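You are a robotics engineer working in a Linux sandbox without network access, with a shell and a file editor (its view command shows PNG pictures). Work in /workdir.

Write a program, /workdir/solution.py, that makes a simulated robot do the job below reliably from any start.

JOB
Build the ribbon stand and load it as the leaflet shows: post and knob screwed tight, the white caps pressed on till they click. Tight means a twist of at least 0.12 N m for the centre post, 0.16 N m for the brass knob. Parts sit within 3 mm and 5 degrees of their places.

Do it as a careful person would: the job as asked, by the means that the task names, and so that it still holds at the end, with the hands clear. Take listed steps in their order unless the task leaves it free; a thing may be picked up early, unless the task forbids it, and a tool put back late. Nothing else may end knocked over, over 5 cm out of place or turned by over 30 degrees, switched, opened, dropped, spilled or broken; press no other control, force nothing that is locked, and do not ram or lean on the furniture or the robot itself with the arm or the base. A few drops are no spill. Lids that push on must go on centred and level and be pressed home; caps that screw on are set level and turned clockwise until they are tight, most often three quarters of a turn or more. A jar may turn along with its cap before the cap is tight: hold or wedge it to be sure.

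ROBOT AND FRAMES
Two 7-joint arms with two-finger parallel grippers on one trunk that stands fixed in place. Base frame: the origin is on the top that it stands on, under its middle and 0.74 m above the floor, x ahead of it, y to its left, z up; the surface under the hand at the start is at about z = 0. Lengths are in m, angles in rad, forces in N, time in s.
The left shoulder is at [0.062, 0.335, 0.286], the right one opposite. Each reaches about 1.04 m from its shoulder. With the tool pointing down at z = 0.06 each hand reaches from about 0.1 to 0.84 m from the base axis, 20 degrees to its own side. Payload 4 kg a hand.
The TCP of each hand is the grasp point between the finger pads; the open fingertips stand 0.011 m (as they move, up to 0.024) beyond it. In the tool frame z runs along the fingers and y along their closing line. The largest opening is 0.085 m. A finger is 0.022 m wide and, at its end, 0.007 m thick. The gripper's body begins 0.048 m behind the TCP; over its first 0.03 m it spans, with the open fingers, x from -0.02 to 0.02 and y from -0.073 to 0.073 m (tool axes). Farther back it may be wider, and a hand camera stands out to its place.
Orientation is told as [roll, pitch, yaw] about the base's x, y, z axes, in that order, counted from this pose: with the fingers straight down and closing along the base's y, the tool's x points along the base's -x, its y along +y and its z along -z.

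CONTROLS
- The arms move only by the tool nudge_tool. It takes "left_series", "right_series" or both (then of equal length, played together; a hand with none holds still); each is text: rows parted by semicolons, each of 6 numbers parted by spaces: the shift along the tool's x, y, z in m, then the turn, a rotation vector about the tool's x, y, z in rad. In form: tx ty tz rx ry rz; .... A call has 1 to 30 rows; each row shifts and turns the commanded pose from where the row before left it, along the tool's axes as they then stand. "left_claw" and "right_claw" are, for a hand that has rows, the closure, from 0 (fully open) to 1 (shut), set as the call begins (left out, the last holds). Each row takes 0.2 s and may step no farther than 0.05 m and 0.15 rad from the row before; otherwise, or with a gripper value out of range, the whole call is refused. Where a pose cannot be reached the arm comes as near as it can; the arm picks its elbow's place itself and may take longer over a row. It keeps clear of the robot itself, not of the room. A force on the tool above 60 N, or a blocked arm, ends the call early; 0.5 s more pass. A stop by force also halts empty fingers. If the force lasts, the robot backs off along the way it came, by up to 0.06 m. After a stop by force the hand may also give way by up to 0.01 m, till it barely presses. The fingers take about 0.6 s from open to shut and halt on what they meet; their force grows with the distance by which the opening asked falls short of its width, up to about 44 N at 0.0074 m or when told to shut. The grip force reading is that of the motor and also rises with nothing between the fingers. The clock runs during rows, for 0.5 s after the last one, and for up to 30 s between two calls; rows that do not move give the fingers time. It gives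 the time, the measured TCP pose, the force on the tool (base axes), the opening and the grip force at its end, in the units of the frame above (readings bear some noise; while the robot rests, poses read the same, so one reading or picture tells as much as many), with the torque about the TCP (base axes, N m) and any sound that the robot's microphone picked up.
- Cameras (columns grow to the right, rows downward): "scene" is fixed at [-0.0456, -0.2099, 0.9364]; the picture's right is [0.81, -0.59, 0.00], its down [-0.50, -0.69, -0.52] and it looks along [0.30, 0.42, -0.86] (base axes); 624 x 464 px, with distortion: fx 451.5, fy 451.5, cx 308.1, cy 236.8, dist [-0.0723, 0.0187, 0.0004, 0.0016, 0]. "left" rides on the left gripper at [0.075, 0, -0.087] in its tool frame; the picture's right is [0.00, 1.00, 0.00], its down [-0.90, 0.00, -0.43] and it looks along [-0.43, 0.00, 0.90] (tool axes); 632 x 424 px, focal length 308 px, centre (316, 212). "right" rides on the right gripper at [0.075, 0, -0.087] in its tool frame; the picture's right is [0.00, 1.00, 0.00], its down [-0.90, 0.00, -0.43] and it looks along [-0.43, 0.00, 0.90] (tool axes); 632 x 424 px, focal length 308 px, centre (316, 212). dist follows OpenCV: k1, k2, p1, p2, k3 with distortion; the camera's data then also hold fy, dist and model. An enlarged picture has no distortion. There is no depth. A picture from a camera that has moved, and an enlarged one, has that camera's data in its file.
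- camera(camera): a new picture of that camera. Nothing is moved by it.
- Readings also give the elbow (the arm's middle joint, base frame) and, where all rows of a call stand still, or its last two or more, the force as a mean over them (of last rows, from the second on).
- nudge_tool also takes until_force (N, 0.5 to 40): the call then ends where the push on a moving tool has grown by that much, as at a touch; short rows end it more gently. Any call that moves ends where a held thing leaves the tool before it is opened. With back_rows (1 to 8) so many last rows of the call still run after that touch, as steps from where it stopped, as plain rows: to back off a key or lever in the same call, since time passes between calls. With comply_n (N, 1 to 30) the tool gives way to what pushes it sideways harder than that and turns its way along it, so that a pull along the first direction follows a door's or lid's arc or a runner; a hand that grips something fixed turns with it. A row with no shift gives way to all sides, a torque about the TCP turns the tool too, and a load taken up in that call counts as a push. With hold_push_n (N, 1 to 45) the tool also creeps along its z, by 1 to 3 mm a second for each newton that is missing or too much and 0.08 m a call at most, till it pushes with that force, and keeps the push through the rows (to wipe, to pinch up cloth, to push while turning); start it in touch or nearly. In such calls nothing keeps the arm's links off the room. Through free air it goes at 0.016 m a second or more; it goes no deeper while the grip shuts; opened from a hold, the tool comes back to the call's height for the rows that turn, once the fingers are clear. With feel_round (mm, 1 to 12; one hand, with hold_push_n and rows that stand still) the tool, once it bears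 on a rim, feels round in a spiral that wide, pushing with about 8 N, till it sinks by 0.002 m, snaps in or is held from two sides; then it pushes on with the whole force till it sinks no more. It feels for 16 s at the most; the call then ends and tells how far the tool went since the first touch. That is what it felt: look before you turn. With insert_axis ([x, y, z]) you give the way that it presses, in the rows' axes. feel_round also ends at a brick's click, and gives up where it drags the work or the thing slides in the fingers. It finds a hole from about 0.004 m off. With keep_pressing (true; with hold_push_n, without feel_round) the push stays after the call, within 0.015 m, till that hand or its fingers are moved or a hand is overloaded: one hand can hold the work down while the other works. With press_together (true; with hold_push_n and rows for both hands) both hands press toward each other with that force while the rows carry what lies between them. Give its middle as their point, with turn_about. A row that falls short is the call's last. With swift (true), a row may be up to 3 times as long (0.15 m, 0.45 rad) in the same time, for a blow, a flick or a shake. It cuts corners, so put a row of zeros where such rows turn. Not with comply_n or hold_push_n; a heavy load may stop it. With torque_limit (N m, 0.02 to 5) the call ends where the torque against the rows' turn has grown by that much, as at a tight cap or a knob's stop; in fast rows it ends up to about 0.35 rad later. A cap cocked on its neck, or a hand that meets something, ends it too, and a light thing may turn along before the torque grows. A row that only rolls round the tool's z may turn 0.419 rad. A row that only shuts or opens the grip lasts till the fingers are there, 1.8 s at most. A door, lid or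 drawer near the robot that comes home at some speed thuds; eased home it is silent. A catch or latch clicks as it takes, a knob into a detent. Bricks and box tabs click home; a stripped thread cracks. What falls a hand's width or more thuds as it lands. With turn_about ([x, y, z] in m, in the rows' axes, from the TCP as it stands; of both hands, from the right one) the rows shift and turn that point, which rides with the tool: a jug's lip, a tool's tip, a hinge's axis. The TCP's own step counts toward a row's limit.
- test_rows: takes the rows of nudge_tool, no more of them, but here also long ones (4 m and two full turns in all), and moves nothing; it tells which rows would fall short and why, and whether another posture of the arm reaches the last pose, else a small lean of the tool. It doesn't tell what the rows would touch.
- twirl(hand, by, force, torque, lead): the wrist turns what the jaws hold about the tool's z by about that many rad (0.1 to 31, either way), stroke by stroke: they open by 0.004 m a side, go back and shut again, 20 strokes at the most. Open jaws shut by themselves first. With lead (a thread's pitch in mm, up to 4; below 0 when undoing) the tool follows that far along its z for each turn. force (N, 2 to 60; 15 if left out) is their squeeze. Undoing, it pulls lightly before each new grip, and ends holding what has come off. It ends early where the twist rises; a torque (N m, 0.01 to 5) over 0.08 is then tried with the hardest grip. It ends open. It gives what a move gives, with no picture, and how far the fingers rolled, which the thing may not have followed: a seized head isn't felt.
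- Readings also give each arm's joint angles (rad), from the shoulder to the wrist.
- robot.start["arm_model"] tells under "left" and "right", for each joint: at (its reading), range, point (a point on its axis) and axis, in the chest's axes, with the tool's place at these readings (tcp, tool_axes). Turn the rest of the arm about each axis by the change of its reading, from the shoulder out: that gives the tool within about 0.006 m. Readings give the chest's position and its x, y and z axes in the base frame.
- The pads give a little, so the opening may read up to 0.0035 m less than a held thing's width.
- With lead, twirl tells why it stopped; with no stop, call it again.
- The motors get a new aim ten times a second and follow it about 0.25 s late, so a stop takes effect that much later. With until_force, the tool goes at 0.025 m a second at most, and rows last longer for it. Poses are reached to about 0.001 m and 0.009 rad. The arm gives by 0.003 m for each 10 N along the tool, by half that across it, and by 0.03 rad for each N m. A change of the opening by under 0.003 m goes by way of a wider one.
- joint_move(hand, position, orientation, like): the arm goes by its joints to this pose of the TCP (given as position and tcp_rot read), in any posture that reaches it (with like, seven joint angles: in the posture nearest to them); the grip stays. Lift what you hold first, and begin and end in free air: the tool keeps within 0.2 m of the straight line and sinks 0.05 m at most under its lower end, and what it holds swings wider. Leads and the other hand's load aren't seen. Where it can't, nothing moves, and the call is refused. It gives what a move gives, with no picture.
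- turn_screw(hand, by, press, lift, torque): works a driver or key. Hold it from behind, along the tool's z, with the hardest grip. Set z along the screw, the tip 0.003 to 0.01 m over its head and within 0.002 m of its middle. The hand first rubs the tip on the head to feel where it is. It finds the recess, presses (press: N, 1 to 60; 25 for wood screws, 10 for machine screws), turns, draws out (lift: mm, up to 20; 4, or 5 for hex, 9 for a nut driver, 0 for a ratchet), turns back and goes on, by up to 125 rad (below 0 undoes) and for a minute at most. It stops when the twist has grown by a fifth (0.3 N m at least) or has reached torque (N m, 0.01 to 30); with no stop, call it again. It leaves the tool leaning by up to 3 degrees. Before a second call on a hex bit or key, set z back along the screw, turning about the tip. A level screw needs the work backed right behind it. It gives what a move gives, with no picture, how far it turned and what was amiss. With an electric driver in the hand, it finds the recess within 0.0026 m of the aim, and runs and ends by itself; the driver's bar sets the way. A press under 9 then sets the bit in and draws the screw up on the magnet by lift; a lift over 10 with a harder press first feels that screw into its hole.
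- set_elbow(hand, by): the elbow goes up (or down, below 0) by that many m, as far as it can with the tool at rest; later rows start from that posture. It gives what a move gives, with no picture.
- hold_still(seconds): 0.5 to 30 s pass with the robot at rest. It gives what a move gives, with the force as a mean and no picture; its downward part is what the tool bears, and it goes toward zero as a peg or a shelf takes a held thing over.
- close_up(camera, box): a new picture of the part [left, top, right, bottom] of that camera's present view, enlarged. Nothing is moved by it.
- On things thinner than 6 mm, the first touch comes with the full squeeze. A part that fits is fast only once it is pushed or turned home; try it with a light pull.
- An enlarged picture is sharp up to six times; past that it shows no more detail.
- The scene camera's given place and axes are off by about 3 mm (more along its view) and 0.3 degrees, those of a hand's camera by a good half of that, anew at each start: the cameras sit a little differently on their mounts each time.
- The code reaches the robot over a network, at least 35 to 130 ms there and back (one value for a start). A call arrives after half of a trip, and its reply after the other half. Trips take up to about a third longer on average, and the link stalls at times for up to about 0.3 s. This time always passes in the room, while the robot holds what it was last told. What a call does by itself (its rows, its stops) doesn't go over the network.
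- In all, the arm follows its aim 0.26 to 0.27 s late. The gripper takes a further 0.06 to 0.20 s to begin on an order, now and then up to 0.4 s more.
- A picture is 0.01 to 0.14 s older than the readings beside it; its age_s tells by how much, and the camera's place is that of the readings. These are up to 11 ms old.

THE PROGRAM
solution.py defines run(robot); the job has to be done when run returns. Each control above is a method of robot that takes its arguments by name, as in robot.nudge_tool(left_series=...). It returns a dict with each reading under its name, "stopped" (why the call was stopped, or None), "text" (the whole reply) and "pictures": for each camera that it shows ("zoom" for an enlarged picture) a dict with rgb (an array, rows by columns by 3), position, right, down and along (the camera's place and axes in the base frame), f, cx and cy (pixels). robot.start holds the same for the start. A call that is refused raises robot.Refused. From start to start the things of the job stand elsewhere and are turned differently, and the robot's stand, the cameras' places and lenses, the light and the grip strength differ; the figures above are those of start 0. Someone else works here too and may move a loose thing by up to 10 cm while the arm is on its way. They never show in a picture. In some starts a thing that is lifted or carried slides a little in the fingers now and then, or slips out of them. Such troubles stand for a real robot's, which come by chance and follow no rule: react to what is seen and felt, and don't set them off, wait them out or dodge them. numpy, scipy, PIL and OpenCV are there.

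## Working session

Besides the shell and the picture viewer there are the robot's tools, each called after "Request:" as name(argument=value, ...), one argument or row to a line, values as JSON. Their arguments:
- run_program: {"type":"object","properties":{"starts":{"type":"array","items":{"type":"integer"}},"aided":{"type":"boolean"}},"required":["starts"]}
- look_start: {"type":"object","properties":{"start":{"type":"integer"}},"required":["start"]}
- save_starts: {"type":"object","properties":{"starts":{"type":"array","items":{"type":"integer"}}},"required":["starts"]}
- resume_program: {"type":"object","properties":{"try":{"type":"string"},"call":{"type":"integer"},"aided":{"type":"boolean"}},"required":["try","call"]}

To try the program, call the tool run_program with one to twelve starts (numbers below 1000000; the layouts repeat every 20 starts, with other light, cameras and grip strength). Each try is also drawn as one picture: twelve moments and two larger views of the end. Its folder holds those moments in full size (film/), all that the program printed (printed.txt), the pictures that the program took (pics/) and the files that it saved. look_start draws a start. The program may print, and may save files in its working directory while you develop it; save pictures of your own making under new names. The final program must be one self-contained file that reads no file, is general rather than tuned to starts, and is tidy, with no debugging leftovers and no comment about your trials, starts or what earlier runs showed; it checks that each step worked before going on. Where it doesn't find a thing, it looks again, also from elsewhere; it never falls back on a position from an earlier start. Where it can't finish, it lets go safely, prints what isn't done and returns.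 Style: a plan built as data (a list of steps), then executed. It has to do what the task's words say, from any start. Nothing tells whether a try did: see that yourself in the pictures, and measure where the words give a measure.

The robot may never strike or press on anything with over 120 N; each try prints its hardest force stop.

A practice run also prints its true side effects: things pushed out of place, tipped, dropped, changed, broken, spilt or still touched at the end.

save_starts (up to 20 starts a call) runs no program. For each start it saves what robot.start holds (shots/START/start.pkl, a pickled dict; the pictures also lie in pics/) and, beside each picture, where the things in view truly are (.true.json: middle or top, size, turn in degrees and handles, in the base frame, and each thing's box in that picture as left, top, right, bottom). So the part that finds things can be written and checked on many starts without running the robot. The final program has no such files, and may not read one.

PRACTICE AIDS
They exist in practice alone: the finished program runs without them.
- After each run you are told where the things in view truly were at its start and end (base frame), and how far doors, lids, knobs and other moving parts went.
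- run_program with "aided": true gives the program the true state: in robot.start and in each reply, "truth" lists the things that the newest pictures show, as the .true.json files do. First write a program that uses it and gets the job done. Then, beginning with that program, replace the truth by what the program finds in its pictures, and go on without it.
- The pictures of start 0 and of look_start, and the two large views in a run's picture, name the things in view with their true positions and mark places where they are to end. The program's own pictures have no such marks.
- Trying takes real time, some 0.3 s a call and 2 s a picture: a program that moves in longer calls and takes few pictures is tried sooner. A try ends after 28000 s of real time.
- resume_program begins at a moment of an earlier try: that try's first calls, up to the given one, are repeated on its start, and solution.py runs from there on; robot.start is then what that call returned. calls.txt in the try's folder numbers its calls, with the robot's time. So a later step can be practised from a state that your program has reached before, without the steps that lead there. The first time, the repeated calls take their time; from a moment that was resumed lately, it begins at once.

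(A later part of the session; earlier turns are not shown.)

View /workdir/runs/041_start909/film.png

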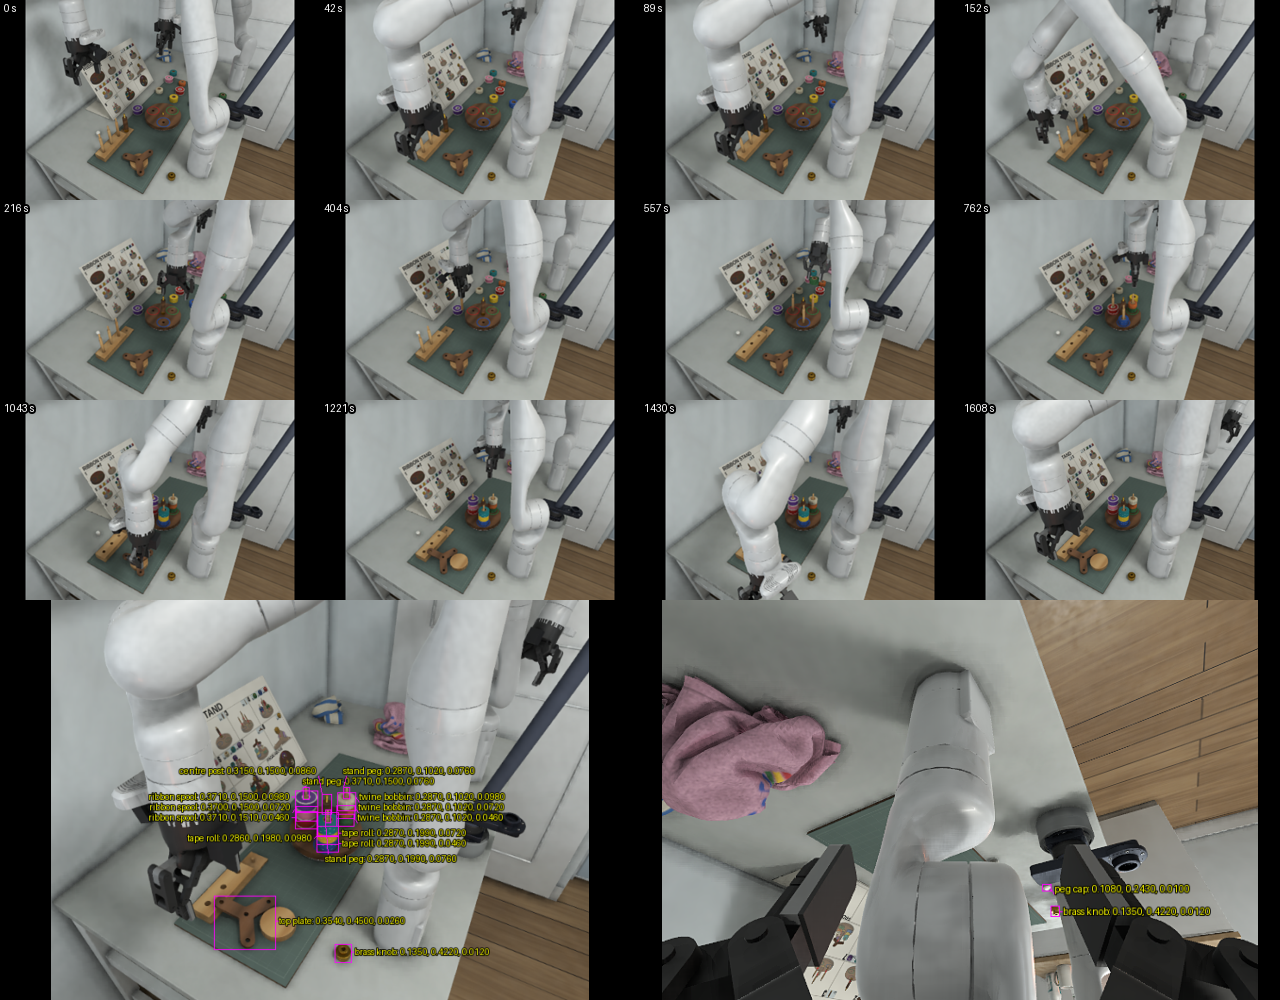

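```bash
cd /workdir && cat src/45_scene* src/55_grasp* src/65_handler*
```

```text
# ---------------------------------------------------------------- finding things

FLAT_SLACK = np.array([0.004, 0.004, 0.002, 0., 0., 0.05])      # shift and turn that a fit may need
LEVEL_SLACK = np.array([0.004, 0.004, 0., 0., 0., 0.05])
FREE_SLACK = np.array([0.003, 0.003, 0.003, 0.2, 0.2, 0.2])
MAST = (-0.02, 0.)          # where the mast of the robot's scene camera rises
SEEN = 0.28                 # a thing counts as seen from this share of its edges on


def nearest(pictures, point, count):
    showing = [picture for picture in pictures if picture.shows(point)] or pictures
    return sorted(showing, key=lambda picture: apart(picture.camera.p, point))[:count]


def turned(point, headings):
    return [Pose(point, turn(UP * heading)) for heading in headings]


def tilted(tilts):
    """Rotations by each (tilt, count): by that tilt, to that many sides."""
    return [turn(toward(2 * np.pi * i / count) * tilt) for tilt, count in tilts for i in range(count)]


ALL_TILTS = tilted([(tilt, 1 + int(21 * np.sin(tilt))) for tilt in np.linspace(0, np.pi, 11)])


class Scene:
    """What has been seen on the table so far."""

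    def __init__(self, shoulders):
        self.parts = [Part(f'{step.colour} {step.kind}', KINDS[step.kind], step.colour) for step in PLAN]
        self.base = self.mat = None
        self.table = Block(0.33, 0, 1., 0., 0., 0.4, 1.)
        self.clutter = []
        self.fixed = [Block(0, 0, 0., 9.),                                  # the table
                      Block(0.82, 0, 2., 0., 0., 0.1, 2.),                  # the wall behind it
                      Block(0.005, 0, 0.11, 0.06), Block(*MAST, 2., 0.05),  # the mast and its foot
                      *(Block(x, y, 2., 0.058) for x, y, _ in shoulders)]

    def ground(self):
        """The blocks of all that is no loose part."""
        return np.array(self.fixed + ([] if self.base is None else [Block(*self.base.p[:2], BASE_TOP, BASE_RADIUS)]))

    def part_blocks(self, without=None):
        return [block for part in self.parts if part.pose is not None and part is not without
                for block in part.blocks()]

    def blocks(self, without=None):
        clutter = [cell for cell in self.clutter if without is None or without.pose is None
                   or apart(cell, without.pose.p) > without.shape.radius + 0.02]
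        return np.array([*self.ground(), *self.part_blocks(without), *clutter])

    def move_base(self, base):
        for part in self.parts:
            if part.mounted:
                part.pose = base.carrying(self.base.inverse().carrying(part.pose))
        self.base = base

    def sightings(self, views, colour, radius):
        """Places of such patches that no known thing accounts for, the clearest first."""
        blobs = [(*blob, view.eye) for view in views for blob in view.blobs(colour, radius)]
        known = self.part_blocks()
        places = []
        for _, place, eye in sorted(blobs, key=lambda blob: -blob[0]):
            if (all(apart(place, other) > 0.012 + radius for other in places)
                    and distances(place, [self.table]).item() < 0
                    and not (known and distances(at_height(place, 0), known).min() < 0.004)
                    and in_sight(eye, place + 0.04 * (eye - place), self.fixed + known)):
                places.append(place)
        return places

    def fixture(self, name, fits):
        fit = max(fits, key=lambda f: f.support, default=None)
        if fit is None or fit.share < SEEN:
            raise Mishap(f'the {name} was not seen')
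        return fit.pose, heading_of(fit.pose.R[:, 0])

    def find_fixtures(self, pictures, views):
        """The base, its mat, the leaflet, and the rack with the post and the pegs."""
        base, heading = self.fixture('base', [
            best_fit(BASE, turned(at_height(place, BASE_TOP), np.arange(-1.1, 1.1, 0.1)),
                     nearest(pictures, place, 2), grid(0.003, 0.024, 0.024), 0.002, FLAT_SLACK)
            for place in self.sightings(views, 'brown', BASE_RADIUS)[:4]])
        base = max(turned(at_height(base.p, BASE_TOP), heading + np.array(list(RING_HEADINGS.values()))),
                   key=lambda pose: self.ring_match(pose, nearest(pictures, pose.p, 1)[0]))
        around = sorted(pictures, key=lambda p: apart(p.camera.p, base.p))
        mat, mat_heading = self.fixture('mat', [
            best_fit(MAT, turned(at_height(base.p, MAT_TOP), np.arange(-0.3, 0.31, 0.025)), around[:7],
                     grid(0.008, 0.05, 0.08), 0.004, FLAT_SLACK)])
        rough = best_fit(LEAFLET, turned(at_height(base.p + [0.23, 0, 0], 0), np.arange(-0.42, 0.43, 0.035)),
                         around[:6], grid(0.008, 0.1, 0.18), 0.004, FLAT_SLACK, keep=6).pose
        leaflet, leaflet_heading = self.fixture('leaflet', [        # its panels repeat, so a fit may be off by one
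            best_fit(LEAFLET, [rough.shifted(aside * rough.R[:, 1])], around[:7], grid(0.003, 0.003, 0.027), 0.002,
                     FLAT_SLACK) for aside in np.arange(-0.15, 0.16, 0.05)])
        rack, rack_heading = self.fixture('rack', [
            best_fit(RACK, turned(at_height(place, RACK_TOP), np.arange(0, 6.28, 0.1)), nearest(pictures, place, 2),
                     grid(0.006, 0.07, 0.07), 0.003, FLAT_SLACK, keep=6)
            for place in self.sightings(views, 'wood', 0.03)[:4]])
        self.base, self.mat, self.table = base, mat, self.table._replace(y=base.p[1] - 0.14, half_y=0.64)
        self.fixed += [Block(0, mat.p[1] - 0.85, 2., 0., 0., 2., 0.1),      # the wall at the table's end
                       Block(*mat.p[:2], MAT_TOP, 0.002, mat_heading, *MAT_HALF),
                       Block(*leaflet.world([0.1, 0, 0])[:2], 0.275, 0., leaflet_heading, 0.1, LEAFLET_HALF + 0.006,
                             LEAFLET_SLOPE[0] / LEAFLET_SLOPE[2]),
                       Block(*rack.world([0, -0.0275, 0])[:2], RACK_TOP, 0.002, rack_heading, 0.025, 0.1025)]
        racked = [part for part in self.parts if part.is_long]
        for part, along in zip(racked, (-0.105, -0.05, 0., 0.05)):
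            part.pose = Pose(at_height(rack.world([0, along, 0]), 0.013 + part.shape.height / 2), np.eye(3))

    @staticmethod
    def ring_match(base, picture):
        total = 0
        for ring in RING_HEADINGS:
            pixels = picture.pixels(base.world(circle(0.03, SEATS[ring])))
            total += likeness(sample(picture.rgb, pixels[None]) / picture.lens.grey, ring).mean()
        return total

    def resting_poses(self, part, place):
        """The ways in which the part could lie at this place."""
        floors = sorted({floor_under(place + 0.015 * UP + aside, self.ground()) for aside in grid(0.012, 0.012, 0.012)})
        if part.shape is PLATE:
            return [pose for z in {0.023, *floors}
                    for pose in turned(at_height(place, z + 0.004), np.arange(0, 2.1, 0.07))]
        tilts = [(0., 1), (0.25, 4)]
        if part.is_long:
            tilts += [(np.pi / 2 + slope, 90) for slope in (0, 0.2, -0.2)]
        else:
            tilts += [(np.pi / 2, 28)] + [(0.97, 20)] * (part.shape is KNOB)
        tilts += [] if part.kind.reversible else [(np.pi, 1), (np.pi - 0.3, 4), (0.5, 6)]
        return [Pose(at_height(place, floor + half_height(part.shape, R[:, 2])), R)
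                for floor in floors for R in tilted(tilts)]

    def find_parts(self, pictures, views):
        """Rough places for the parts that have none, the largest first."""
        for part in sorted(self.parts, key=lambda p: -p.shape.radius):
            if part.pose is not None:
                continue
            places = self.sightings(views, part.colour, min(part.shape.radius, 0.03))
            if part.shape is CAP:
                part.pose = self.resting_poses(part, places[0])[0] if places else None
                continue
            fits = [best_fit(part.shape, [pose for pose in self.resting_poses(part, place) if abs(pose.R[2, 2]) > 0.9],
                             nearest(pictures, place, 2), grid(0.003, 0.015, 0.015, 0.003), 0.0015, FREE_SLACK, keep=2)
                    for place in places[:3]]
            fit = max(fits, key=lambda f: f.support, default=None)
            part.pose = fit.pose if fit and fit.share > 0.2 else None
            if part.shape is PLATE and part.pose is not None and part.pose.p[2] > 0.02:
                self.fixed.append(Block(*part.pose.p[:2], 0.023, 0.035))        # the disc that it rests on

    def find_clutter(self, views):
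        """Large coloured patches that are no part of the job, such as cloths."""
        known, cells = self.blocks()[1:], set()
        for view in views:
            hue, saturation, _ = cv2.split(cv2.cvtColor(view.colours, cv2.COLOR_RGB2HSV))
            covered = view.mean(view.valid & (saturation > 0.2) & (hue > 190), 0.012) > 0.9
            places = view.places[covered & (np.abs(view.places[..., 1] - view.eye[1]) < 0.25)][::9]
            cells |= {tuple(cell) for cell in (places[distances(places, known).min(1) > 0.02, :2] / 0.03).round()}
        self.clutter = [Block(0.03 * i, 0.03 * j, 0.05, 0.022) for i, j in cells]


# ---------------------------------------------------------------- choosing grasps

SPINS = np.arange(24) * np.pi / 12
LEANS = (0., 0.2, -0.2, 0.35, -0.35, 0.52, -0.52, 0.65, -0.65, 0.785, -0.785)
FINGER_ROOM = 0.011         # by how much the fingers open wider than a part


class Grasp(NamedTuple):
    cost: float
    arm: Arm
    pose: Pose              # of the hand
    held: Pose              # of the part, in the tool's frame
    put_down: float = None  # the tilt at which the part must be put down for a better grasp


def slant_of(held):
    """The hand's lean once the part that it holds is upright."""
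    return np.arctan2(held.R[0, 2], -held.R[2, 2])


def opening_for(part):
    return round(part.kind.width + FINGER_ROOM, 3)


def hand_on(part, lying, R, height, aside, floor, put_down):
    """The pose of a hand with axes R on the part, the part's pose in it, and the length that the pads hold.

    It grips at that height above the part's foot, that far aside along the tool's x, and stays above the floor.
    """
    shape, axis = part.shape, lying.R[:, 2]
    grip = lying.world([0.027 * (shape is PLATE), 0, height - shape.height / 2])
    squaring = turn(np.cross(R[:, 1], axis) * (axis @ R[:, 1]))
    squared = Pose(grip + squaring @ (lying.p - grip), squaring @ lying.R)
    floors = [(UP, floor + 0.002)]
    if put_down is not None:
        up = R @ attitude(0., slant_of(Pose(grip, R.T @ squared.R)) + put_down)[2]
        floors.append((up, squared.p @ up - half_height(shape, up @ squared.R) + 0.001))
    tip = grip + R @ [aside, 0, 0.007]
    for up, level in floors:
        tip = tip + up * max(0, level + 0.011 * abs(R[:, 0] @ up) - tip @ up)
    stout = shape.levels[shape.radii > 0.85 * shape.radius] - squared.local(grip)[2]
    x, _, z = Pose(tip, R).local(grip + np.arange(stout.min(), stout.max(), 0.0005)[:, None] * squared.R[:, 2]).T
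    pose = Pose(tip - fingertip(part.kind.width) * R[:, 2], R)
    return pose, pose.inverse().carrying(squared), 0.0005 * ((np.abs(x) < 0.011) & (z < 0)).sum()


def edged_in(pose, balls, blocks):
    """(cost, pose) of an open hand, off centre where need be: the fingers centre a part as they close."""
    for cost, aside in ((0., 0.), (0.5, 0.003), (0.5, -0.003)):
        moved = pose.shifted(aside * pose.R[:, 1])
        cost += crowding(moved, balls, blocks)
        if cost < np.inf:
            break
    return cost, moved


def grasps(arm, part, blocks, put_down=None):
    """The ways to take the part so that it can be mounted, or else be put down at that tilt."""
    axis, found = part.pose.R[:, 2], []
    floors = sorted({0., MAT_TOP, floor_under(part.pose.p, blocks)})
    if part.is_long and abs(axis[2]) < 0.5:
        places = [(height, 0.) for height in (part.kind.grip, 0.075, 0.05, 0.095, 0.03, 0.01)]
    else:
        places = [(part.kind.grip, aside) for aside in (0., 0.005, -0.005) + (0.009, -0.009) * int(abs(axis[2]) < 0.5)]
    if part.shape is PLATE:
        arms = [Pose(part.pose.p, part.pose.R @ turn(UP * a)) for a in RING_HEADINGS.values()]
        ways = [(lying, heading_of(lying.R[:, 0]) + flip) for lying in arms for flip in (0, np.pi)]
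    else:
        ends_up = [part.pose, part.pose.overturned()][:1 + part.kind.reversible]
        ways = [(lying, heading_of(axis) + spin) for lying in ends_up for spin in SPINS]
    for lying, heading in ways:
        axis = lying.R[:, 2]
        tilt = np.arctan2(-axis @ toward(heading), axis[2])
        askew = abs(axis @ toward(heading + np.pi / 2))
        for lean in (tilt, *LEANS[int(abs(tilt) < 0.05):]):
            lean = lean * (abs(lean) > 0.05)
            after = abs(wrapped(lean - tilt + (put_down or 0)))
            if askew > 0.5 or abs(lean) > 0.8 or after > (part.kind.slant if put_down is None else 0.85):
                continue
            for (height, aside), floor in product(places, floors):
                pose, held, hold = hand_on(part, lying, attitude(heading, lean), height, aside, floor, put_down)
                cost = arm.strain(pose) + arm.strain(pose.shifted(0.05 * UP)) if hold > 0.0035 else np.inf
                if cost < np.inf:
                    tightness, pose = edged_in(pose, hand_balls(opening_for(part)), blocks)
                    cost += tightness
                if cost < np.inf:
                    failed = [bad.R[:, 1] for bad in part.spoilt if apart(bad.p, pose.p) < 0.02]
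                    cost += (0.5 * (abs(lean) + after) + 5 * max(0, askew - 0.04) + 60 * max(0, 0.012 - hold)
                             + 0.04 * abs(wrapped(heading - arm.pose.heading)) + 60 * abs(aside)
                             + sum(2 * (pose.R[:, 1] @ closing) ** 6 for closing in failed))
                    found.append(Grasp(cost, arm, pose, held, put_down))
                    break
    return sorted(found, key=lambda grasp: grasp.cost)


def best_placing(arm, part, held, targets, rise, blocks, heading):
    """(cost, hand's pose) for the easiest of the part's target poses, each given with a cost of its own."""
    best = np.inf, None
    for cost, target in targets:
        pose = target.carrying(held.inverse())
        cost += 0.04 * abs(wrapped(pose.heading - heading))
        if cost < best[0]:
            cost += arm.strain(pose) + arm.strain(pose.shifted(rise * UP))
        if cost < best[0]:
            cost += crowding(pose, hand_balls(opening_for(part)), blocks)
        if cost < best[0]:
            best = cost, pose
    return best


# ---------------------------------------------------------------- handling parts

ATTEMPTS = 9
AWKWARD = 4.8               # the cost of a grasp above which a detour is considered
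PUSH = 0.04                 # how far a hand goes to push a part free
GRIP_SLACK = np.array([0.001, 0.0005, 0.0004, 0.015, 0.02, 0.02])      # along and about the tool's axes
SLIDE_SLACK = np.array([0.001, 0.0003, 0.002, 0.01, 0.05, 0.02])


class Handler(Looker):
    """Picks parts up, stands them upright and lets go of them."""

    def seat(self, step, part):
        """The part's pose when mounted."""
        return self.scene.base.carrying(Pose(SEATS[step.seat] + UP * (step.foot + part.shape.height / 2), np.eye(3)))

    def mounting(self, arm, step, part, held, heading):
        """(cost, pose) of the hand that has the part on its seat, or as near as the peg lets it."""
        seat = self.seat(step, part)
        if part.shape is PLATE:
            spins = heading_of(seat.R[:, 0]) + SPINS[::8]
        else:
            spins = heading_of(attitude(heading, slant_of(held)) @ held.R[:, 0]) + SPINS
        targets = [(0., pose) for pose in turned(seat.p, spins)]
        if part.is_roll:
            lift = step.entry - step.foot - part.shape.height / 2 - held.p[2] - 0.042
            targets += [(1.5, pose) for pose in turned(seat.p + UP * lift, spins) if lift > 0]
        return best_placing(arm, part, held, targets, step.entry - step.foot + 0.015, self.blocks(arm, part), heading)

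    def putting_down(self, arm, part, held, tilt, heading):
        """(cost, pose) of the hand that rests the part, at that tilt, on a free spot of the mat."""
        blocks, R = self.blocks(arm, part), attitude(0., slant_of(held) + tilt) @ held.R
        spots = self.scene.mat.world(grid(0.04, 0.08, 0.32)) * [1, 1, 0] + UP * MAT_TOP
        raised = blocks[blocks[:, 2] > 0.015]
        room = distances(spots, raised).min(1)
        costs = 0.1 / room.clip(0.001, 0.15) + np.abs(apart(spots, arm.shoulder) - 0.42)

        def retaking(lying):
            """A cost for taking it up again from about there, leaning toward its foot if it is on its side."""
            if abs(R[2, 2]) > 0.9:
                return 0.
            for flip, lean in ((0., -0.785), (np.pi, 0.785)):
                hand = Pose(lying.p + 0.03 * UP, attitude(heading_of(lying.R[:, 2]) + flip, lean))
                if all(arm.strain(hand.shifted(aside)) < np.inf for aside in 0.05 * toward(SPINS[::6])):
                    gap = gaps(hand, hand_balls(opening_for(part)), raised).min()
                    return 30 * max(0, 0.05 - gap) if gap > 0 else np.inf
            return np.inf

        places = [(costs[i], Pose(spots[i] + UP * half_height(part.shape, R[:, 2]), turn(UP * spin) @ R))
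                  for i in costs.argsort()[:12] for spin in SPINS[::2]
                  if room[i] > part.shape.radius + np.hypot(*R[:2, 2]) * part.shape.height / 2 + 0.005]
        places = [(cost + retaking(lying), lying) for cost, lying in places]
        targets = [(cost + 500 * drop, lying.shifted((0.001 + drop) * UP))
                   for cost, lying in places for drop in (0., 0.003, 0.01)]
        return best_placing(arm, part, held, targets, 0.04, blocks, heading)

    def choose_grasp(self, step, part, awkward):
        """The easiest grasp that mounts the part or, if all are that awkward, that puts it down for a better one."""
        upside_down, best = part.pose.R[2, 2] < -0.5, Grasp(np.inf, None, None, None)
        for detours, tilts in enumerate(([None], [0.], [np.pi / 2, -np.pi / 2], [np.pi] * int(upside_down))):
            for arm, tilt in product(sorted(self.arms, key=lambda arm: arm is not self.arm), tilts):
                delay, slants = 1.5 * detours + 0.5 * (arm is not self.arm), set()
                for grasp in grasps(arm, part, self.blocks(arm, part), tilt) if delay < best.cost else []:
                    slant = round(slant_of(grasp.held), 1), part.shape is PLATE and grasp.held.p[0] > 0
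                    if grasp.cost + delay < best.cost and slant not in slants:
                        slants.add(slant)
                        cost, _ = (self.mounting(arm, step, part, grasp.held, grasp.pose.heading) if tilt is None else
                                   self.putting_down(arm, part, grasp.held, tilt, grasp.pose.heading))
                        best = min(best, grasp._replace(cost=grasp.cost + delay + cost), key=lambda g: g.cost)
            if best.cost < awkward + 1.5 * detours:
                break
        return best if best.cost < np.inf else None

    def push_free(self, part):
        """Pushes a part that the fingers cannot get round out into the open, with a shut hand."""
        axis, options = part.pose.R[:, 2], []
        low = part.pose.p[2] - half_height(part.shape, axis) + 0.004
        for arm, way in product(self.arms, toward(heading_of(axis) + SPINS[::2])):
            blocks = self.blocks(arm, part)
            before, *after = (gaps(part.pose.shifted(way * PUSH * share), part.balls(ORIGIN),
                                   blocks[blocks[:, 2] > low]).min() for share in (0, 0.5, 1))
            if min(after) < min(before - 0.001, 0.003):
                continue
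            behind = at_height(part.pose.p - way * (half_height(part.shape, way @ part.pose.R) + 0.019), low)
            for spin, lean in product(SPINS[::6], LEANS):
                R = attitude(heading_of(way) + spin, lean)
                poses = [Pose(behind + 0.011 * abs(lean) * UP - fingertip(0.) * R[:, 2] + shift, R)
                         for shift in (0.03 * UP, 0 * UP, way * PUSH)]
                cost = sum(arm.strain(pose) + crowding(pose, hand_balls(0.), blocks) for pose in poses)
                options.append((cost + abs(lean) - 100 * min(after[-1], 0.03), arm, poses))
        cost, arm, poses = min(options, key=lambda option: option[0], default=(np.inf, None, None))
        if cost == np.inf:
            raise Mishap(f'the hands cannot get at the {part.name}')
        self.use(arm)
        self.travel(poses[0], 0.)
        if not arm.lower(0.03, 4., 0.003):
            arm.feel(poses[2].p - poses[1].p, 6., 0.002)
            part.pose = part.pose.shifted(0.75 * at_height(arm.pose.p - poses[1].p, 0))
            arm.shift(0.1 * (poses[1].p - arm.pose.p))
        self.withdraw(part)

    def pick_up(self, part, grasp):
        self.use(grasp.arm)
        arm, spoilt = self.arm, part.spoilt
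        part.spoilt += (grasp.pose,)
        over = part.block().top + 0.018 - grasp.pose.world([0, 0, fingertip(part.kind.width)])[2]
        self.travel(grasp.pose.shifted(UP * over), opening_for(part))
        picture = arm.zoom(part.ends(part.pose), part.shape.radius + 0.01)
        still = refined(part.shape, part.pose, [picture], LEVEL_SLACK, 0.0015)
        if still.share < 0.42 * part.kind.clarity or apart(still.pose.p, part.pose.p) > 0.0025:
            part.spoilt = spoilt if part.setbacks < 2 else part.spoilt
            raise Mishap(f'the {part.name} is no longer where it was seen')
        if arm.lower(arm.pose.p[2] - grasp.pose.p[2] - 0.003, 5., 0.004):
            raise Mishap(f'a finger met something beside the {part.name}')
        arm.settle(grasp.pose)
        arm.set_fingers(0.)
        if not -0.005 < arm.width - part.kind.width < 0.003:
            raise Mishap(f'the fingers did not close squarely on the {part.name}')
        arm.part = part
        arm.held = arm.taken = grasp.held.shifted((grasp.pose.p - arm.pose.p) @ arm.pose.R * [1, 0, 1])
        self.lift_clear()
        part.spoilt = ()

    def foot(self):
        """Where the lowest point of the held part is, under the middle of its foot."""
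        part, pose = self.arm.part, self.arm.pose.carrying(self.arm.held)
        return at_height(part.ends(pose)[0], pose.p[2] - half_height(part.shape, pose.R[:, 2]))

    def lift_clear(self):
        """Lifts the held part straight off, or out of, whatever is under it."""
        blocks, foot = self.blocks(self.arm, self.arm.part), self.foot()
        beneath = (distances(at_height(foot, 0), blocks)[0] < 0.001) & (blocks[:, 2] < 0.16)
        self.arm.shift(UP * max(0., blocks[beneath, 2].max() + 0.015 - foot[2]))

    def check_grip(self):
        """Measures how the part sits in the fingers, where it may have sunk or swung; tells whether that is clear."""
        arm, part, shape = self.arm, self.arm.part, self.arm.part.shape
        size = max(shape.height / 2, min(shape.radius, 0.03))
        expected, pads, axes = arm.pose.carrying(arm.taken), arm.pose.world([0, 0, 0.01]), arm.pose.R
        picture = arm.zoom(part.ends(expected), shape.radius + 0.008 + 0.3 * size)
        for ring in RING_HEADINGS if shape is PEG else ():      # a hole in the base looks like a peg's end
            picture.hide(self.scene.base.world(circle(0.008, SEATS[ring])))
        swung = [Pose(pads + R @ (expected.p - pads) - 0.4 * size * UP, R @ expected.R)
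                 for R in turn(np.outer(np.arange(-0.6, 0.61, 0.0012 / size), axes[:, 1]))]
        still = best_fit(shape, [expected], [picture], grid(0.0004, 0.0012, 0.0008, 0.0008) @ axes.T, 0.0005,
                         GRIP_SLACK, axes)
        sunk, astray = (best_fit(shape, swung, [picture], shifts, 0.0007, SLIDE_SLACK, axes, keep=10) for shifts in
                        (grid(0.0008, z=0.5 * size), grid(0.0015, 0.3 * size, 0, 0.5 * size) @ axes.T))

        def merit(entry):
            fit, doubt = entry
            return fit.share - doubt - 0.1 * np.linalg.norm(part.ends(fit.pose)[0] - part.ends(expected)[0]) / size

        still = still._replace(pose=expected.part_way(still.pose, 0.25 if part.is_long else 0.5))
        fit, _ = max((still, 0.), (sunk, 0.06), (astray, 0.1), key=merit)
        arm.held = arm.pose.inverse().carrying(fit.pose)
        if fit is not still:
            arm.taken = arm.held
        return fit.share > (0.15 if shape is CAP else 0.5 * part.kind.clarity)

    def let_go(self):
        arm, part = self.arm, self.arm.part
        part.pose = arm.pose.carrying(arm.held)
        arm.part = arm.held = None
        arm.set_fingers(opening_for(part))

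    def withdraw(self, part):
        """Raises the open fingers until they are above the part."""
        arm = self.arm
        arm.shift(UP * (part.block().top + 0.02 - arm.pose.world([0, 0, fingertip(arm.width)])[2]))

    def put_down(self, wish=0.):
        """Rests the held part on the mat, at the wished tilt if that is possible."""
        arm, part = self.arm, self.arm.part
        self.check_grip()
        poses = (self.putting_down(arm, part, arm.held, tilt, arm.pose.heading)[1]
                 for tilt in (wish, 0., np.pi / 2, -np.pi / 2, np.pi))
        pose = next((pose for pose in poses if pose is not None), None)
        if pose is None:
            raise Mishap('there is no free spot on the mat')
        self.travel(pose.shifted(0.02 * UP))
        arm.lower(0.035, 2.5, 0.0012)
        self.let_go()
        self.withdraw(part)

    def fetch(self, step, part):
        """Ends with the located part in a hand, held so that it can be mounted."""
        for awkward in AWKWARD + 1.5 * np.arange(ATTEMPTS):     # each detour makes it less choosy
            grasp = self.choose_grasp(step, part, awkward)
            if grasp is None and part.shape is CAP:     # as long as it is wide, it can be moved by its ends instead
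                part.pose = Pose(part.pose.p, turn(UP * np.pi / 2) @ part.pose.R)
                grasp = self.choose_grasp(step, part, awkward)
            if grasp is None:
                self.push_free(part)
            else:
                self.pick_up(part, grasp)
                if grasp.put_down is None:
                    return
                self.put_down(grasp.put_down)
            self.locate(part)
        raise Mishap(f'the {part.name} could not be stood upright')

    def free_hand(self):
        """After a mishap: puts down what the hand holds, or else opens and raises it."""
        arm = self.arm
        with suppress(Mishap):
            arm.call('hold_still', seconds=1.)      # shows whether the part is still there
        if arm.part is not None:
            self.lift_clear()
            self.put_down()
        else:
            if arm.reading('grip_force') > 3:
                arm.set_fingers(min(OPEN, arm.width + FINGER_ROOM))
            arm.shift(UP * np.clip(HIGHEST - arm.pose.p[2], 0, 0.07))
```

```bash
cd /workdir && cat src/70_job* src/27_plan* src/20_shapes* src/25_hand*
```

```text
# ---------------------------------------------------------------- doing the job

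def likeliest(misses):
    """The offset from a seat at which a part is most likely to go in, after misses at these offsets."""
    offsets = grid(0.0003, 0.004, 0.004)
    chance = np.exp(-apart(offsets, 0 * UP) / 0.001)
    for miss in misses:
        chance *= 1 - 0.85 * np.exp(-(apart(offsets, miss) / 0.0011) ** 4)
    return offsets[chance.argmax()]


class Job(Handler):
    def lined_up(self, step, height):
        """The hand's pose that has the held part's foot at this height over its seat, and the lowest such height."""
        arm = self.arm
        _, seated = self.mounting(arm, step, arm.part, arm.held, arm.pose.heading)
        if seated is None:
            raise Mishap(f'the {arm.part.name} sits too crooked in the fingers')
        lowest = arm.part.ends(seated.carrying(arm.held))[0, 2]
        return seated.shifted(UP * (height - lowest)), lowest

    def centre(self, step, height, offset=0.):
        arm = self.arm
        arm.settle(self.lined_up(step, height)[0].shifted(offset), arm.part.ends(arm.held)[0])

    def descend(self, step, short_by, offset):
        """Lowers the held part, by touch; tells whether its foot came within short_by of its end."""
        entry = BASE_TOP + step.entry
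        _, lowest = self.lined_up(step, entry)
        all_the_way = lowest < BASE_TOP + step.foot + 0.001
        self.centre(step, entry + 0.004, offset)
        for _ in range(6):
            height = self.foot()[2]
            if height > lowest + 0.03:
                self.arm.lower(min(0.045, height - lowest - 0.005), 3., 0.003)
            else:
                if not self.arm.lower(height - lowest + 0.006 * all_the_way, 3.) and all_the_way:
                    raise Mishap(f'the {self.arm.part.name} met nothing where its seat should be')
                if self.foot()[2] < lowest + short_by:
                    return True
            if self.foot()[2] > entry - 0.0045:
                break
            self.centre(step, self.foot()[2] + 0.001)
        return False

    def engage(self, step, short_by):
        """Brings the held part onto its seat, feeling round for it if need be."""
        arm, part, entry, misses = self.arm, self.arm.part, BASE_TOP + step.entry, []
        self.travel(self.lined_up(step, entry + 0.02)[0])
        for _ in range(4):
            self.check_base()
            if not self.check_grip():
                raise Mishap(f'it is not clear how the {part.name} sits in the fingers')
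            above, _ = self.lined_up(step, entry + 0.02)
            if apart(above.p, arm.pose.p) > 0.006 or abs(wrapped(above.heading - arm.pose.heading)) > 0.1:
                self.travel(above)
            for _ in range(1 if part.shape is PLATE else 3):
                if self.descend(step, short_by, likeliest(misses)):
                    return
                misses.append(self.foot() - self.seat(step, part).p)
                arm.shift(UP * max(0.004, entry + 0.004 - self.foot()[2]))
                if self.foot()[2] > entry + 0.008:      # it met something early, so it has sunk in the fingers
                    break
            self.lift_clear()
        raise Mishap(f'the {part.name} does not go onto its seat')

    def is_set_on(self, step, part):
        """Whether the part is on its seat, even if not yet home."""
        return (apart(part.pose.p, self.seat(step, part).p) < 0.005 and part.pose.R[2, 2] > 0.97
                and BASE_TOP + step.foot - 0.004 < part.ends(part.pose)[0, 2] < BASE_TOP + step.entry - 0.002)

    def reach_over(self, part, place, height, width):
        """Brings an empty hand straight down over a part that is set on, until its fingertips are at that height."""
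        place = at_height(place, height + fingertip(width))
        poses = [Pose(place, attitude(self.arm.pose.heading + spin)) for spin in sorted(wrapped(SPINS), key=abs)]
        blocks = self.blocks(self.arm, part)
        pose = min(poses, key=lambda pose: self.arm.strain(pose) + crowding(pose, hand_balls(width), blocks))
        self.travel(pose.shifted(UP * max(0.01, part.block().top + 0.015 - height)), width)
        if self.arm.lower(self.arm.pose.p[2] - place[2] - 0.002, 5., 0.003):
            raise Mishap(f'a finger met something beside the {part.name}')
        self.arm.settle(pose)

    # -- the ways of mounting that PLAN names

    def slide_home(self, step, part):
        self.fetch(step, part)
        self.engage(step, 0.005)
        if part.is_roll and apart(self.foot(), self.seat(step, part).p) > 0.0008:
            self.centre(step, self.foot()[2] + 0.001)
        self.let_go()
        self.withdraw(part)

    def click_on(self, step, part):
        if not self.is_set_on(step, part):
            self.left.clicked = self.right.clicked = False
            self.fetch(step, part)
            self.engage(step, 0.006)
            self.let_go()
            self.withdraw(part)
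        for depth, force in ((0.018, 14.), (0.022, 20.)):
            if not (self.left.clicked or self.right.clicked):
                self.reach_over(part, part.pose.p, part.block().top + 0.005, 0.)
                self.arm.lower(depth, force, 0.001)
                self.withdraw(part)
        if not (self.left.clicked or self.right.clicked):
            print(f'No click was heard from the {part.name}, so only its height tells whether it is home.')

    def screw_on(self, step, part):
        if not self.is_set_on(step, part):
            self.fetch(step, part)
            self.engage(step, step.entry - step.foot - 0.0028)
            self.let_go()
            self.withdraw(part)
            self.locate(part)
            if not self.is_set_on(step, part):
                raise Mishap(f'the {part.name} did not stay on its thread')
        self.reach_over(part, self.scene.base.p, part.ends(part.pose)[0, 2] + part.kind.grip - 0.007, opening_for(part))
        arm, stopped = self.arm, None
        for _ in range(4):
            stopped = stopped or arm.twirl(31., step.torque)
        if 'rose to the torque' not in str(stopped):
            raise Mishap(f'the {part.name} did not come tight ({stopped})')
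        for by in step.snug:
            arm.snug(by)
        self.withdraw(part)

    # -- steps

    def confirm(self, step, part):
        """Looks whether the part sits in its place."""
        seat = part.pose = self.seat(step, part)
        if not self.measure(part, [seat], 0.005):
            part.pose = seat
            raise Mishap(f'the {part.name} is not seen in its place')
        off = part.pose.p - seat.p
        aside = 0.0018 if part.is_roll else 0.005       # all but the rolls are centred by their seats
        if np.hypot(*off[:2]) > aside or abs(off[2]) > 0.0022 or part.pose.R[2, 2] < np.cos(0.08):
            raise Mishap(f'the {part.name} does not sit right')
        part.mounted = True

    def carry_out(self, step):
        alike = [p for p in self.scene.parts if p.name == f'{step.colour} {step.kind}' and not p.mounted]
        for attempt in range(ATTEMPTS + len(alike)):
            part = min(alike, key=lambda p: (p.pose is None or not self.is_set_on(step, p), p.setbacks // 2))
            try:
                if attempt:
                    self.free_hand()
                    self.choose_eye(self.scene.base.p, 0.2)
                    self.go_and_see(self.scene.base.p, 0.2)
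                    self.check_base()
                self.locate(part)
                getattr(self, step.how)(step, part)
                self.confirm(step, part)
                return
            except Exception as mishap:     # whatever went wrong, the step starts again with a fresh look
                part.setbacks += 1
                print(f'Setback: {mishap}.')
        raise Mishap(f'the {part.name} could not be mounted')

    def give_up(self):
        """Lets go safely of whatever the hand holds."""
        with suppress(Mishap):
            self.free_hand()
        with suppress(Mishap):
            if self.arm.part is not None:
                part = self.arm.part
                self.arm.lower(self.foot()[2], 2.5, 0.003)
                self.let_go()
                self.withdraw(part)


def run(robot):
    job, steps = Job(robot), list(PLAN)
    try:
        job.survey()
        job.take_stock()
        while steps:
            job.carry_out(steps[0])
            steps.pop(0)
        print('The ribbon stand is built and loaded.')
    except Exception as mishap:
        print(f'Stopping, as {mishap}. Not mounted: ' + ', '.join(f'{step.colour} {step.kind}' for step in steps) + '.')
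        if job.arm is not None:
            job.give_up()
    with suppress(Mishap):
        job.use(None)
# ---------------------------------------------------------------- the plan

class Kind(NamedTuple):
    shape: object
    width: float            # where it is gripped
    grip: float             # height of the grip above its foot
    slant: float            # how far off its axis the hand may hold it for mounting
    clarity: float          # the share of its edges that a picture usually shows
    reversible: bool = False


KINDS = {'post': Kind(POST, 0.022, 0.055, 0.06, 0.55),
         'peg': Kind(PEG, 0.012, 0.080, 0.85, 0.4),
         'spool': Kind(SPOOL, 0.054, 0.019, 0.7, 0.6, True),
         'tape': Kind(TAPE, 0.048, 0.019, 0.7, 0.6, True),
         'bobbin': Kind(BOBBIN, 0.043, 0.019, 0.7, 0.55, True),
         'plate': Kind(PLATE, 0.028, 0.008, 0.1, 0.55, True),
         'knob': Kind(KNOB, 0.030, 0.014, 0.06, 0.55),
         'cap': Kind(CAP, 0.020, 0.010, 0.55, 0.52)}


class Step(NamedTuple):
    how: str                # the method of Job that mounts the part
    colour: str
    kind: str
    seat: str               # the middle of the base, or one of its coloured rings
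    entry: float            # height above the base at which the part's foot meets what it goes on or into
    foot: float             # height above the base at which its foot ends
    torque: float = 0.      # the twist, in N m, that must be reached
    snug: tuple = ()        # the slow turns that it then gets at most, to the end of its thread


PLAN = [
    Step('screw_on', 'brown', 'post', 'middle', 0.012, 0.000, torque=0.15, snug=(0.44,)),
    Step('slide_home', 'wood', 'peg', 'green', 0.000, -0.020),
    Step('slide_home', 'wood', 'peg', 'blue', 0.000, -0.020),
    Step('slide_home', 'wood', 'peg', 'red', 0.000, -0.020),
    Step('slide_home', 'green', 'bobbin', 'green', 0.106, 0.000),
    Step('slide_home', 'blue', 'tape', 'blue', 0.106, 0.000),
    Step('slide_home', 'red', 'spool', 'red', 0.106, 0.000),
    Step('slide_home', 'orange', 'bobbin', 'green', 0.106, 0.026),
    Step('slide_home', 'yellow', 'tape', 'blue', 0.106, 0.026),
    Step('slide_home', 'pink', 'spool', 'red', 0.106, 0.026),
    Step('slide_home', 'cream', 'bobbin', 'green', 0.106, 0.052),
    Step('slide_home', 'teal', 'tape', 'blue', 0.106, 0.052),
    Step('slide_home', 'purple', 'spool', 'red', 0.106, 0.052),
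    Step('slide_home', 'brown', 'plate', 'middle', 0.106, 0.084),
    Step('screw_on', 'brass', 'knob', 'middle', 0.105, 0.092, torque=0.21, snug=(0.16, 0.16)),
    Step('click_on', 'white', 'cap', 'green', 0.106, 0.095),
    Step('click_on', 'white', 'cap', 'blue', 0.106, 0.095),
    Step('click_on', 'white', 'cap', 'red', 0.106, 0.095),
]
THREAD_PITCH = 1.25         # mm a turn


class Mishap(Exception):
    """A step did not go as meant; it can be tried again."""


class NoWay(Mishap):
    """The hand cannot get to a place; it has touched nothing."""


# ---------------------------------------------------------------- what the things look like

def circle(radius, centre, start=0., end=2 * np.pi):
    count = int(np.clip((end - start) * radius / 0.0025, 20, 48))
    return np.asarray(centre) + radius * toward(np.linspace(start, end, count + 1))


def rectangle(half_x, half_y):
    return np.array([(half_x * x, half_y * y, 0) for x, y in ((1, 1), (-1, 1), (-1, -1), (1, -1), (1, 1))])


def pieces(lines, longest):
    """Cuts polylines into short pieces; returns their middles and their spans."""
    middles, spans = [], []
    for line in map(np.asarray, lines):
        for a, b in zip(line, line[1:]):
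            count = int(np.linalg.norm(b - a) / longest) + 1
            middles += [a + (b - a) * (i + 0.5) / count for i in range(count)]
            spans += [(b - a) / count] * count
    return np.array(middles), np.array(spans)


class Drawing:
    """A thing known by edges that are always in view."""

    def __init__(self, lines, longest=0.01):
        self.points, self.spans = pieces(lines, longest)

    def edges(self, eye):
        return self.points, self.spans


class Slab:
    """A flat part; its outline runs anticlockwise and its holes run clockwise."""

    def __init__(self, loops, height):
        self.height = height
        self.points, self.spans = pieces(loops, 0.004)
        self.radius = apart(self.points, UP).max()
        self.radii, self.levels = np.full(2, self.radius), np.array([-height, height]) / 2

    def edges(self, eye):
        near = UP * np.copysign(self.height / 2, eye[2])
        wall = (np.cross(self.spans, UP) * (eye - self.points)).sum(1) > 0
        return np.r_[self.points + near, self.points[wall] - near], np.r_[self.spans, self.spans[wall]]


class Lathed:
    """A round part, given in mm by (diameter, height) corners from foot to top and by further circles.

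    The corners whose numbers are listed in blunt show no circle.
    """

    def __init__(self, corners, circles=(), blunt=()):
        self.height = corners[-1][1] / 1000
        rims = np.array([*corners, *circles]) / [2000, 1000] - [0, self.height / 2]
        self.radii, self.levels = rims[:len(corners)].T
        self.radius = self.radii.max()
        self.points, self.spans = pieces([circle(r, UP * z) for i, (r, z) in enumerate(rims) if i not in blunt], 1.)
        self.flank = pieces([np.c_[self.radii, 0 * self.radii, self.levels]], 0.003)

    def edges(self, eye):
        """The circles and contour lines that are seen from eye, given in the part's own frame."""
        (r, _, z), (dr, _, dz) = self.flank[0].T, self.flank[1].T
        grazing = (r * dz + dr * (eye[2] - z)) / (dz * np.hypot(*eye[:2]) + 1e-12)
        r, z, dr, dz, grazing = (v[np.abs(grazing) < 1, None] for v in (r, z, dr, dz, grazing))
        points, spans = self.points, self.spans
        for side in (1, -1):
            out = toward(heading_of(eye) + side * np.arccos(grazing[:, 0]))
            points, spans = np.r_[points, out * r + UP * z], np.r_[spans, out * dr + UP * dz]
        rays = points[:, None] + unit(eye - points)[:, None] * np.geomspace(0.0005, 0.04, 14)[:, None]
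        body = np.interp(rays[..., 2], self.levels, self.radii, 0, 0)
        seen = (apart(rays, UP) > body - 0.0001).all(1)
        return points[seen], spans[seen]


RING_HEADINGS = {'red': 0., 'blue': 2 * np.pi / 3, 'green': 4 * np.pi / 3}
SEATS = {'middle': np.zeros(3), **{ring: 0.056 * toward(a) for ring, a in RING_HEADINGS.items()}}
MAT_TOP, BASE_TOP, RACK_TOP = 0.007, 0.033, 0.033
BASE_RADIUS, MAT_HALF = 0.0895, (0.135, 0.38)
LEAFLET_HALF, LEAFLET_SLOPE = 0.21, np.array([0.5, 0., 0.866])


def plate_loops():
    arm = np.r_[[[0.008, -0.014, 0]], circle(0.014, SEATS['red'], -np.pi / 2, np.pi / 2), [[0.008, 0.014, 0]]]
    return ([arm @ turn(UP * a).T for a in RING_HEADINGS.values()]
            + [circle(0.0046, seat)[::-1] for seat in SEATS.values()])


def leaflet_lines():
    across = [[(-LEAFLET_HALF, up), (LEAFLET_HALF, up)] for up in (0.005, 0.1, 0.189)]
    upward = [[(side, 0.005), (side, up)]
              for side, up in ((-LEAFLET_HALF, 0.19), (-0.052, 0.1), (0.1, 0.19), (LEAFLET_HALF, 0.19))]
    return [[LEAFLET_SLOPE * up + [0, side, 0] for side, up in line] for line in across + upward]


BASE = Drawing([circle(BASE_RADIUS, 0.0007 * UP)]
               + [circle(r, SEATS[ring] + 0.0007 * UP) for ring in RING_HEADINGS for r in (0.0277, 0.0328)], 0.012)
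MAT = Drawing([rectangle(*MAT_HALF)], 0.02)
RACK = Drawing([rectangle(0.025, 0.075), rectangle(0.025, 0.0275)[1:] + [0, -0.1025, -0.02]])
LEAFLET = Drawing(leaflet_lines(), 0.015)
PLATE = Slab(plate_loops(), 0.008)
POST = Lathed([(21.8, 0), (21.8, 83.8), (7.7, 83.8), (7.7, 104), (6, 105)], [(21.8, 15.8)])
PEG = Lathed([(11.9, 0), (11.9, 103.5), (6.9, 103.5), (6.9, 121.8), (2.4, 126)], blunt=[3])
SPOOL = Lathed([(54, 0), (54, 1.2), (49.5, 1.2), (49.5, 24.8), (54, 24.8), (54, 26)],
               [(d, z) for d in (15, 21.2, 48.8) for z in (0, 26)])
TAPE = Lathed([(48, 0), (48, 26)], [(d, z) for d in (19, 23) for z in (0, 26)])
BOBBIN = Lathed([(24, 0), (24, 2.4), (43.6, 2.4), (43.6, 23.6), (24, 23.6), (24, 26)], [(15, 0), (15, 26)])
KNOB = Lathed([(18, 0), (18, 8), (29.6, 8), (29.6, 20.9), (22.4, 24)], [(8.6, 0), (29.6, 16)])
CAP = Lathed([(16.6, 0), (19.8, 3.6), (19.8, 15.2), (11, 19)], [(7.7, 0), (19.8, 11.7)], blunt=[1])

# Hue in degrees and saturation, once the table's grey has been made neutral.
COLOURS = {'red': (1, 0.66), 'orange': (21, 0.72), 'brown': (22, 0.43), 'wood': (30, 0.48),
           'cream': (40, 0.16), 'brass': (42, 0.78), 'yellow': (46, 0.74), 'green': (125, 0.38),
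           'mat': (162, 0.13), 'teal': (186, 0.63), 'blue': (223, 0.6), 'purple': (266, 0.51),
           'pink': (337, 0.39), 'white': (30, 0.02)}


# ---------------------------------------------------------------- the hand's own shape

OPEN = 0.085
CAMERA = Pose(np.array([0.075, 0., -0.087]), np.array([[0, 1, 0], [-0.903, 0, -0.43], [-0.43, 0, 0.903]]).T)


def fingertip(width):
    """How far the fingers, which swing on an arc, reach beyond the TCP at this opening."""
    return np.sqrt(0.0572 ** 2 - (width / 2 - 0.0065) ** 2) - 0.0331


def lofted(sections):
    """Blocks of eight corners between cross-sections given as (z, x from, x to, y from, y to)."""
    rings = [[(x, y, z) for x in (x0, x1) for y in (y0, y1)] for z, x0, x1, y0, y1 in sections]
    return [np.array(a + b) for a, b in zip(rings, rings[1:])]


def finger_blocks(width):
    tip, pad = fingertip(width), width / 2
    finger = lofted([(tip, -0.011, 0.011, pad, pad + 0.008),
                     (tip - 0.006, -0.011, 0.011, pad, pad + 0.014),
                     (tip - 0.036, -0.012, 0.012, pad, pad + 0.018),
                     (tip - 0.048, -0.019, 0.019, pad + 0.002, pad + 0.031),
                     (-0.066, -0.02, 0.02, 0.008 + pad / 3, 0.064 + pad / 5),
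                     (-0.093, -0.02, 0.02, 0.008, 0.07)])
    return finger + [block * [1, -1, 1] for block in finger]


@lru_cache(64)
def hand_balls(width):
    """The hand as balls (x, y, z, radius) in the tool's frame."""
    blocks = (finger_blocks(width)
              + lofted([(-0.048, -0.02, 0.02, -0.03, 0.03), (-0.08, -0.022, 0.022, -0.035, 0.035)])
              + lofted([(-0.084, 0.075, 0.09, -0.015, 0.015), (-0.105, 0.05, 0.1, -0.015, 0.015)])
              + lofted([(-0.085, -0.054, -0.03, -0.018, 0.018), (-0.122, -0.054, -0.03, -0.018, 0.018)])
              + lofted([(-0.143, 0.03, 0.08, -0.047, 0.047), (-0.165, 0.03, 0.08, -0.047, 0.047)]))
    sides = [block[[i, i | bit]] for block in blocks for i in range(8) for bit in (1, 2, 4) if not i & bit]
    palm = np.linspace([-0.02, 0, -0.048], [0.02, 0, -0.048], 5)
    points = np.unique(np.concatenate([pieces(sides, 0.012)[0], *blocks, palm]).round(4), axis=0)
    wrist = [(0, 0, z, 0.046) for z in np.arange(-0.125, -0.34, -0.025)]
    return np.r_[np.c_[points, np.zeros(len(points))], wrist]
```

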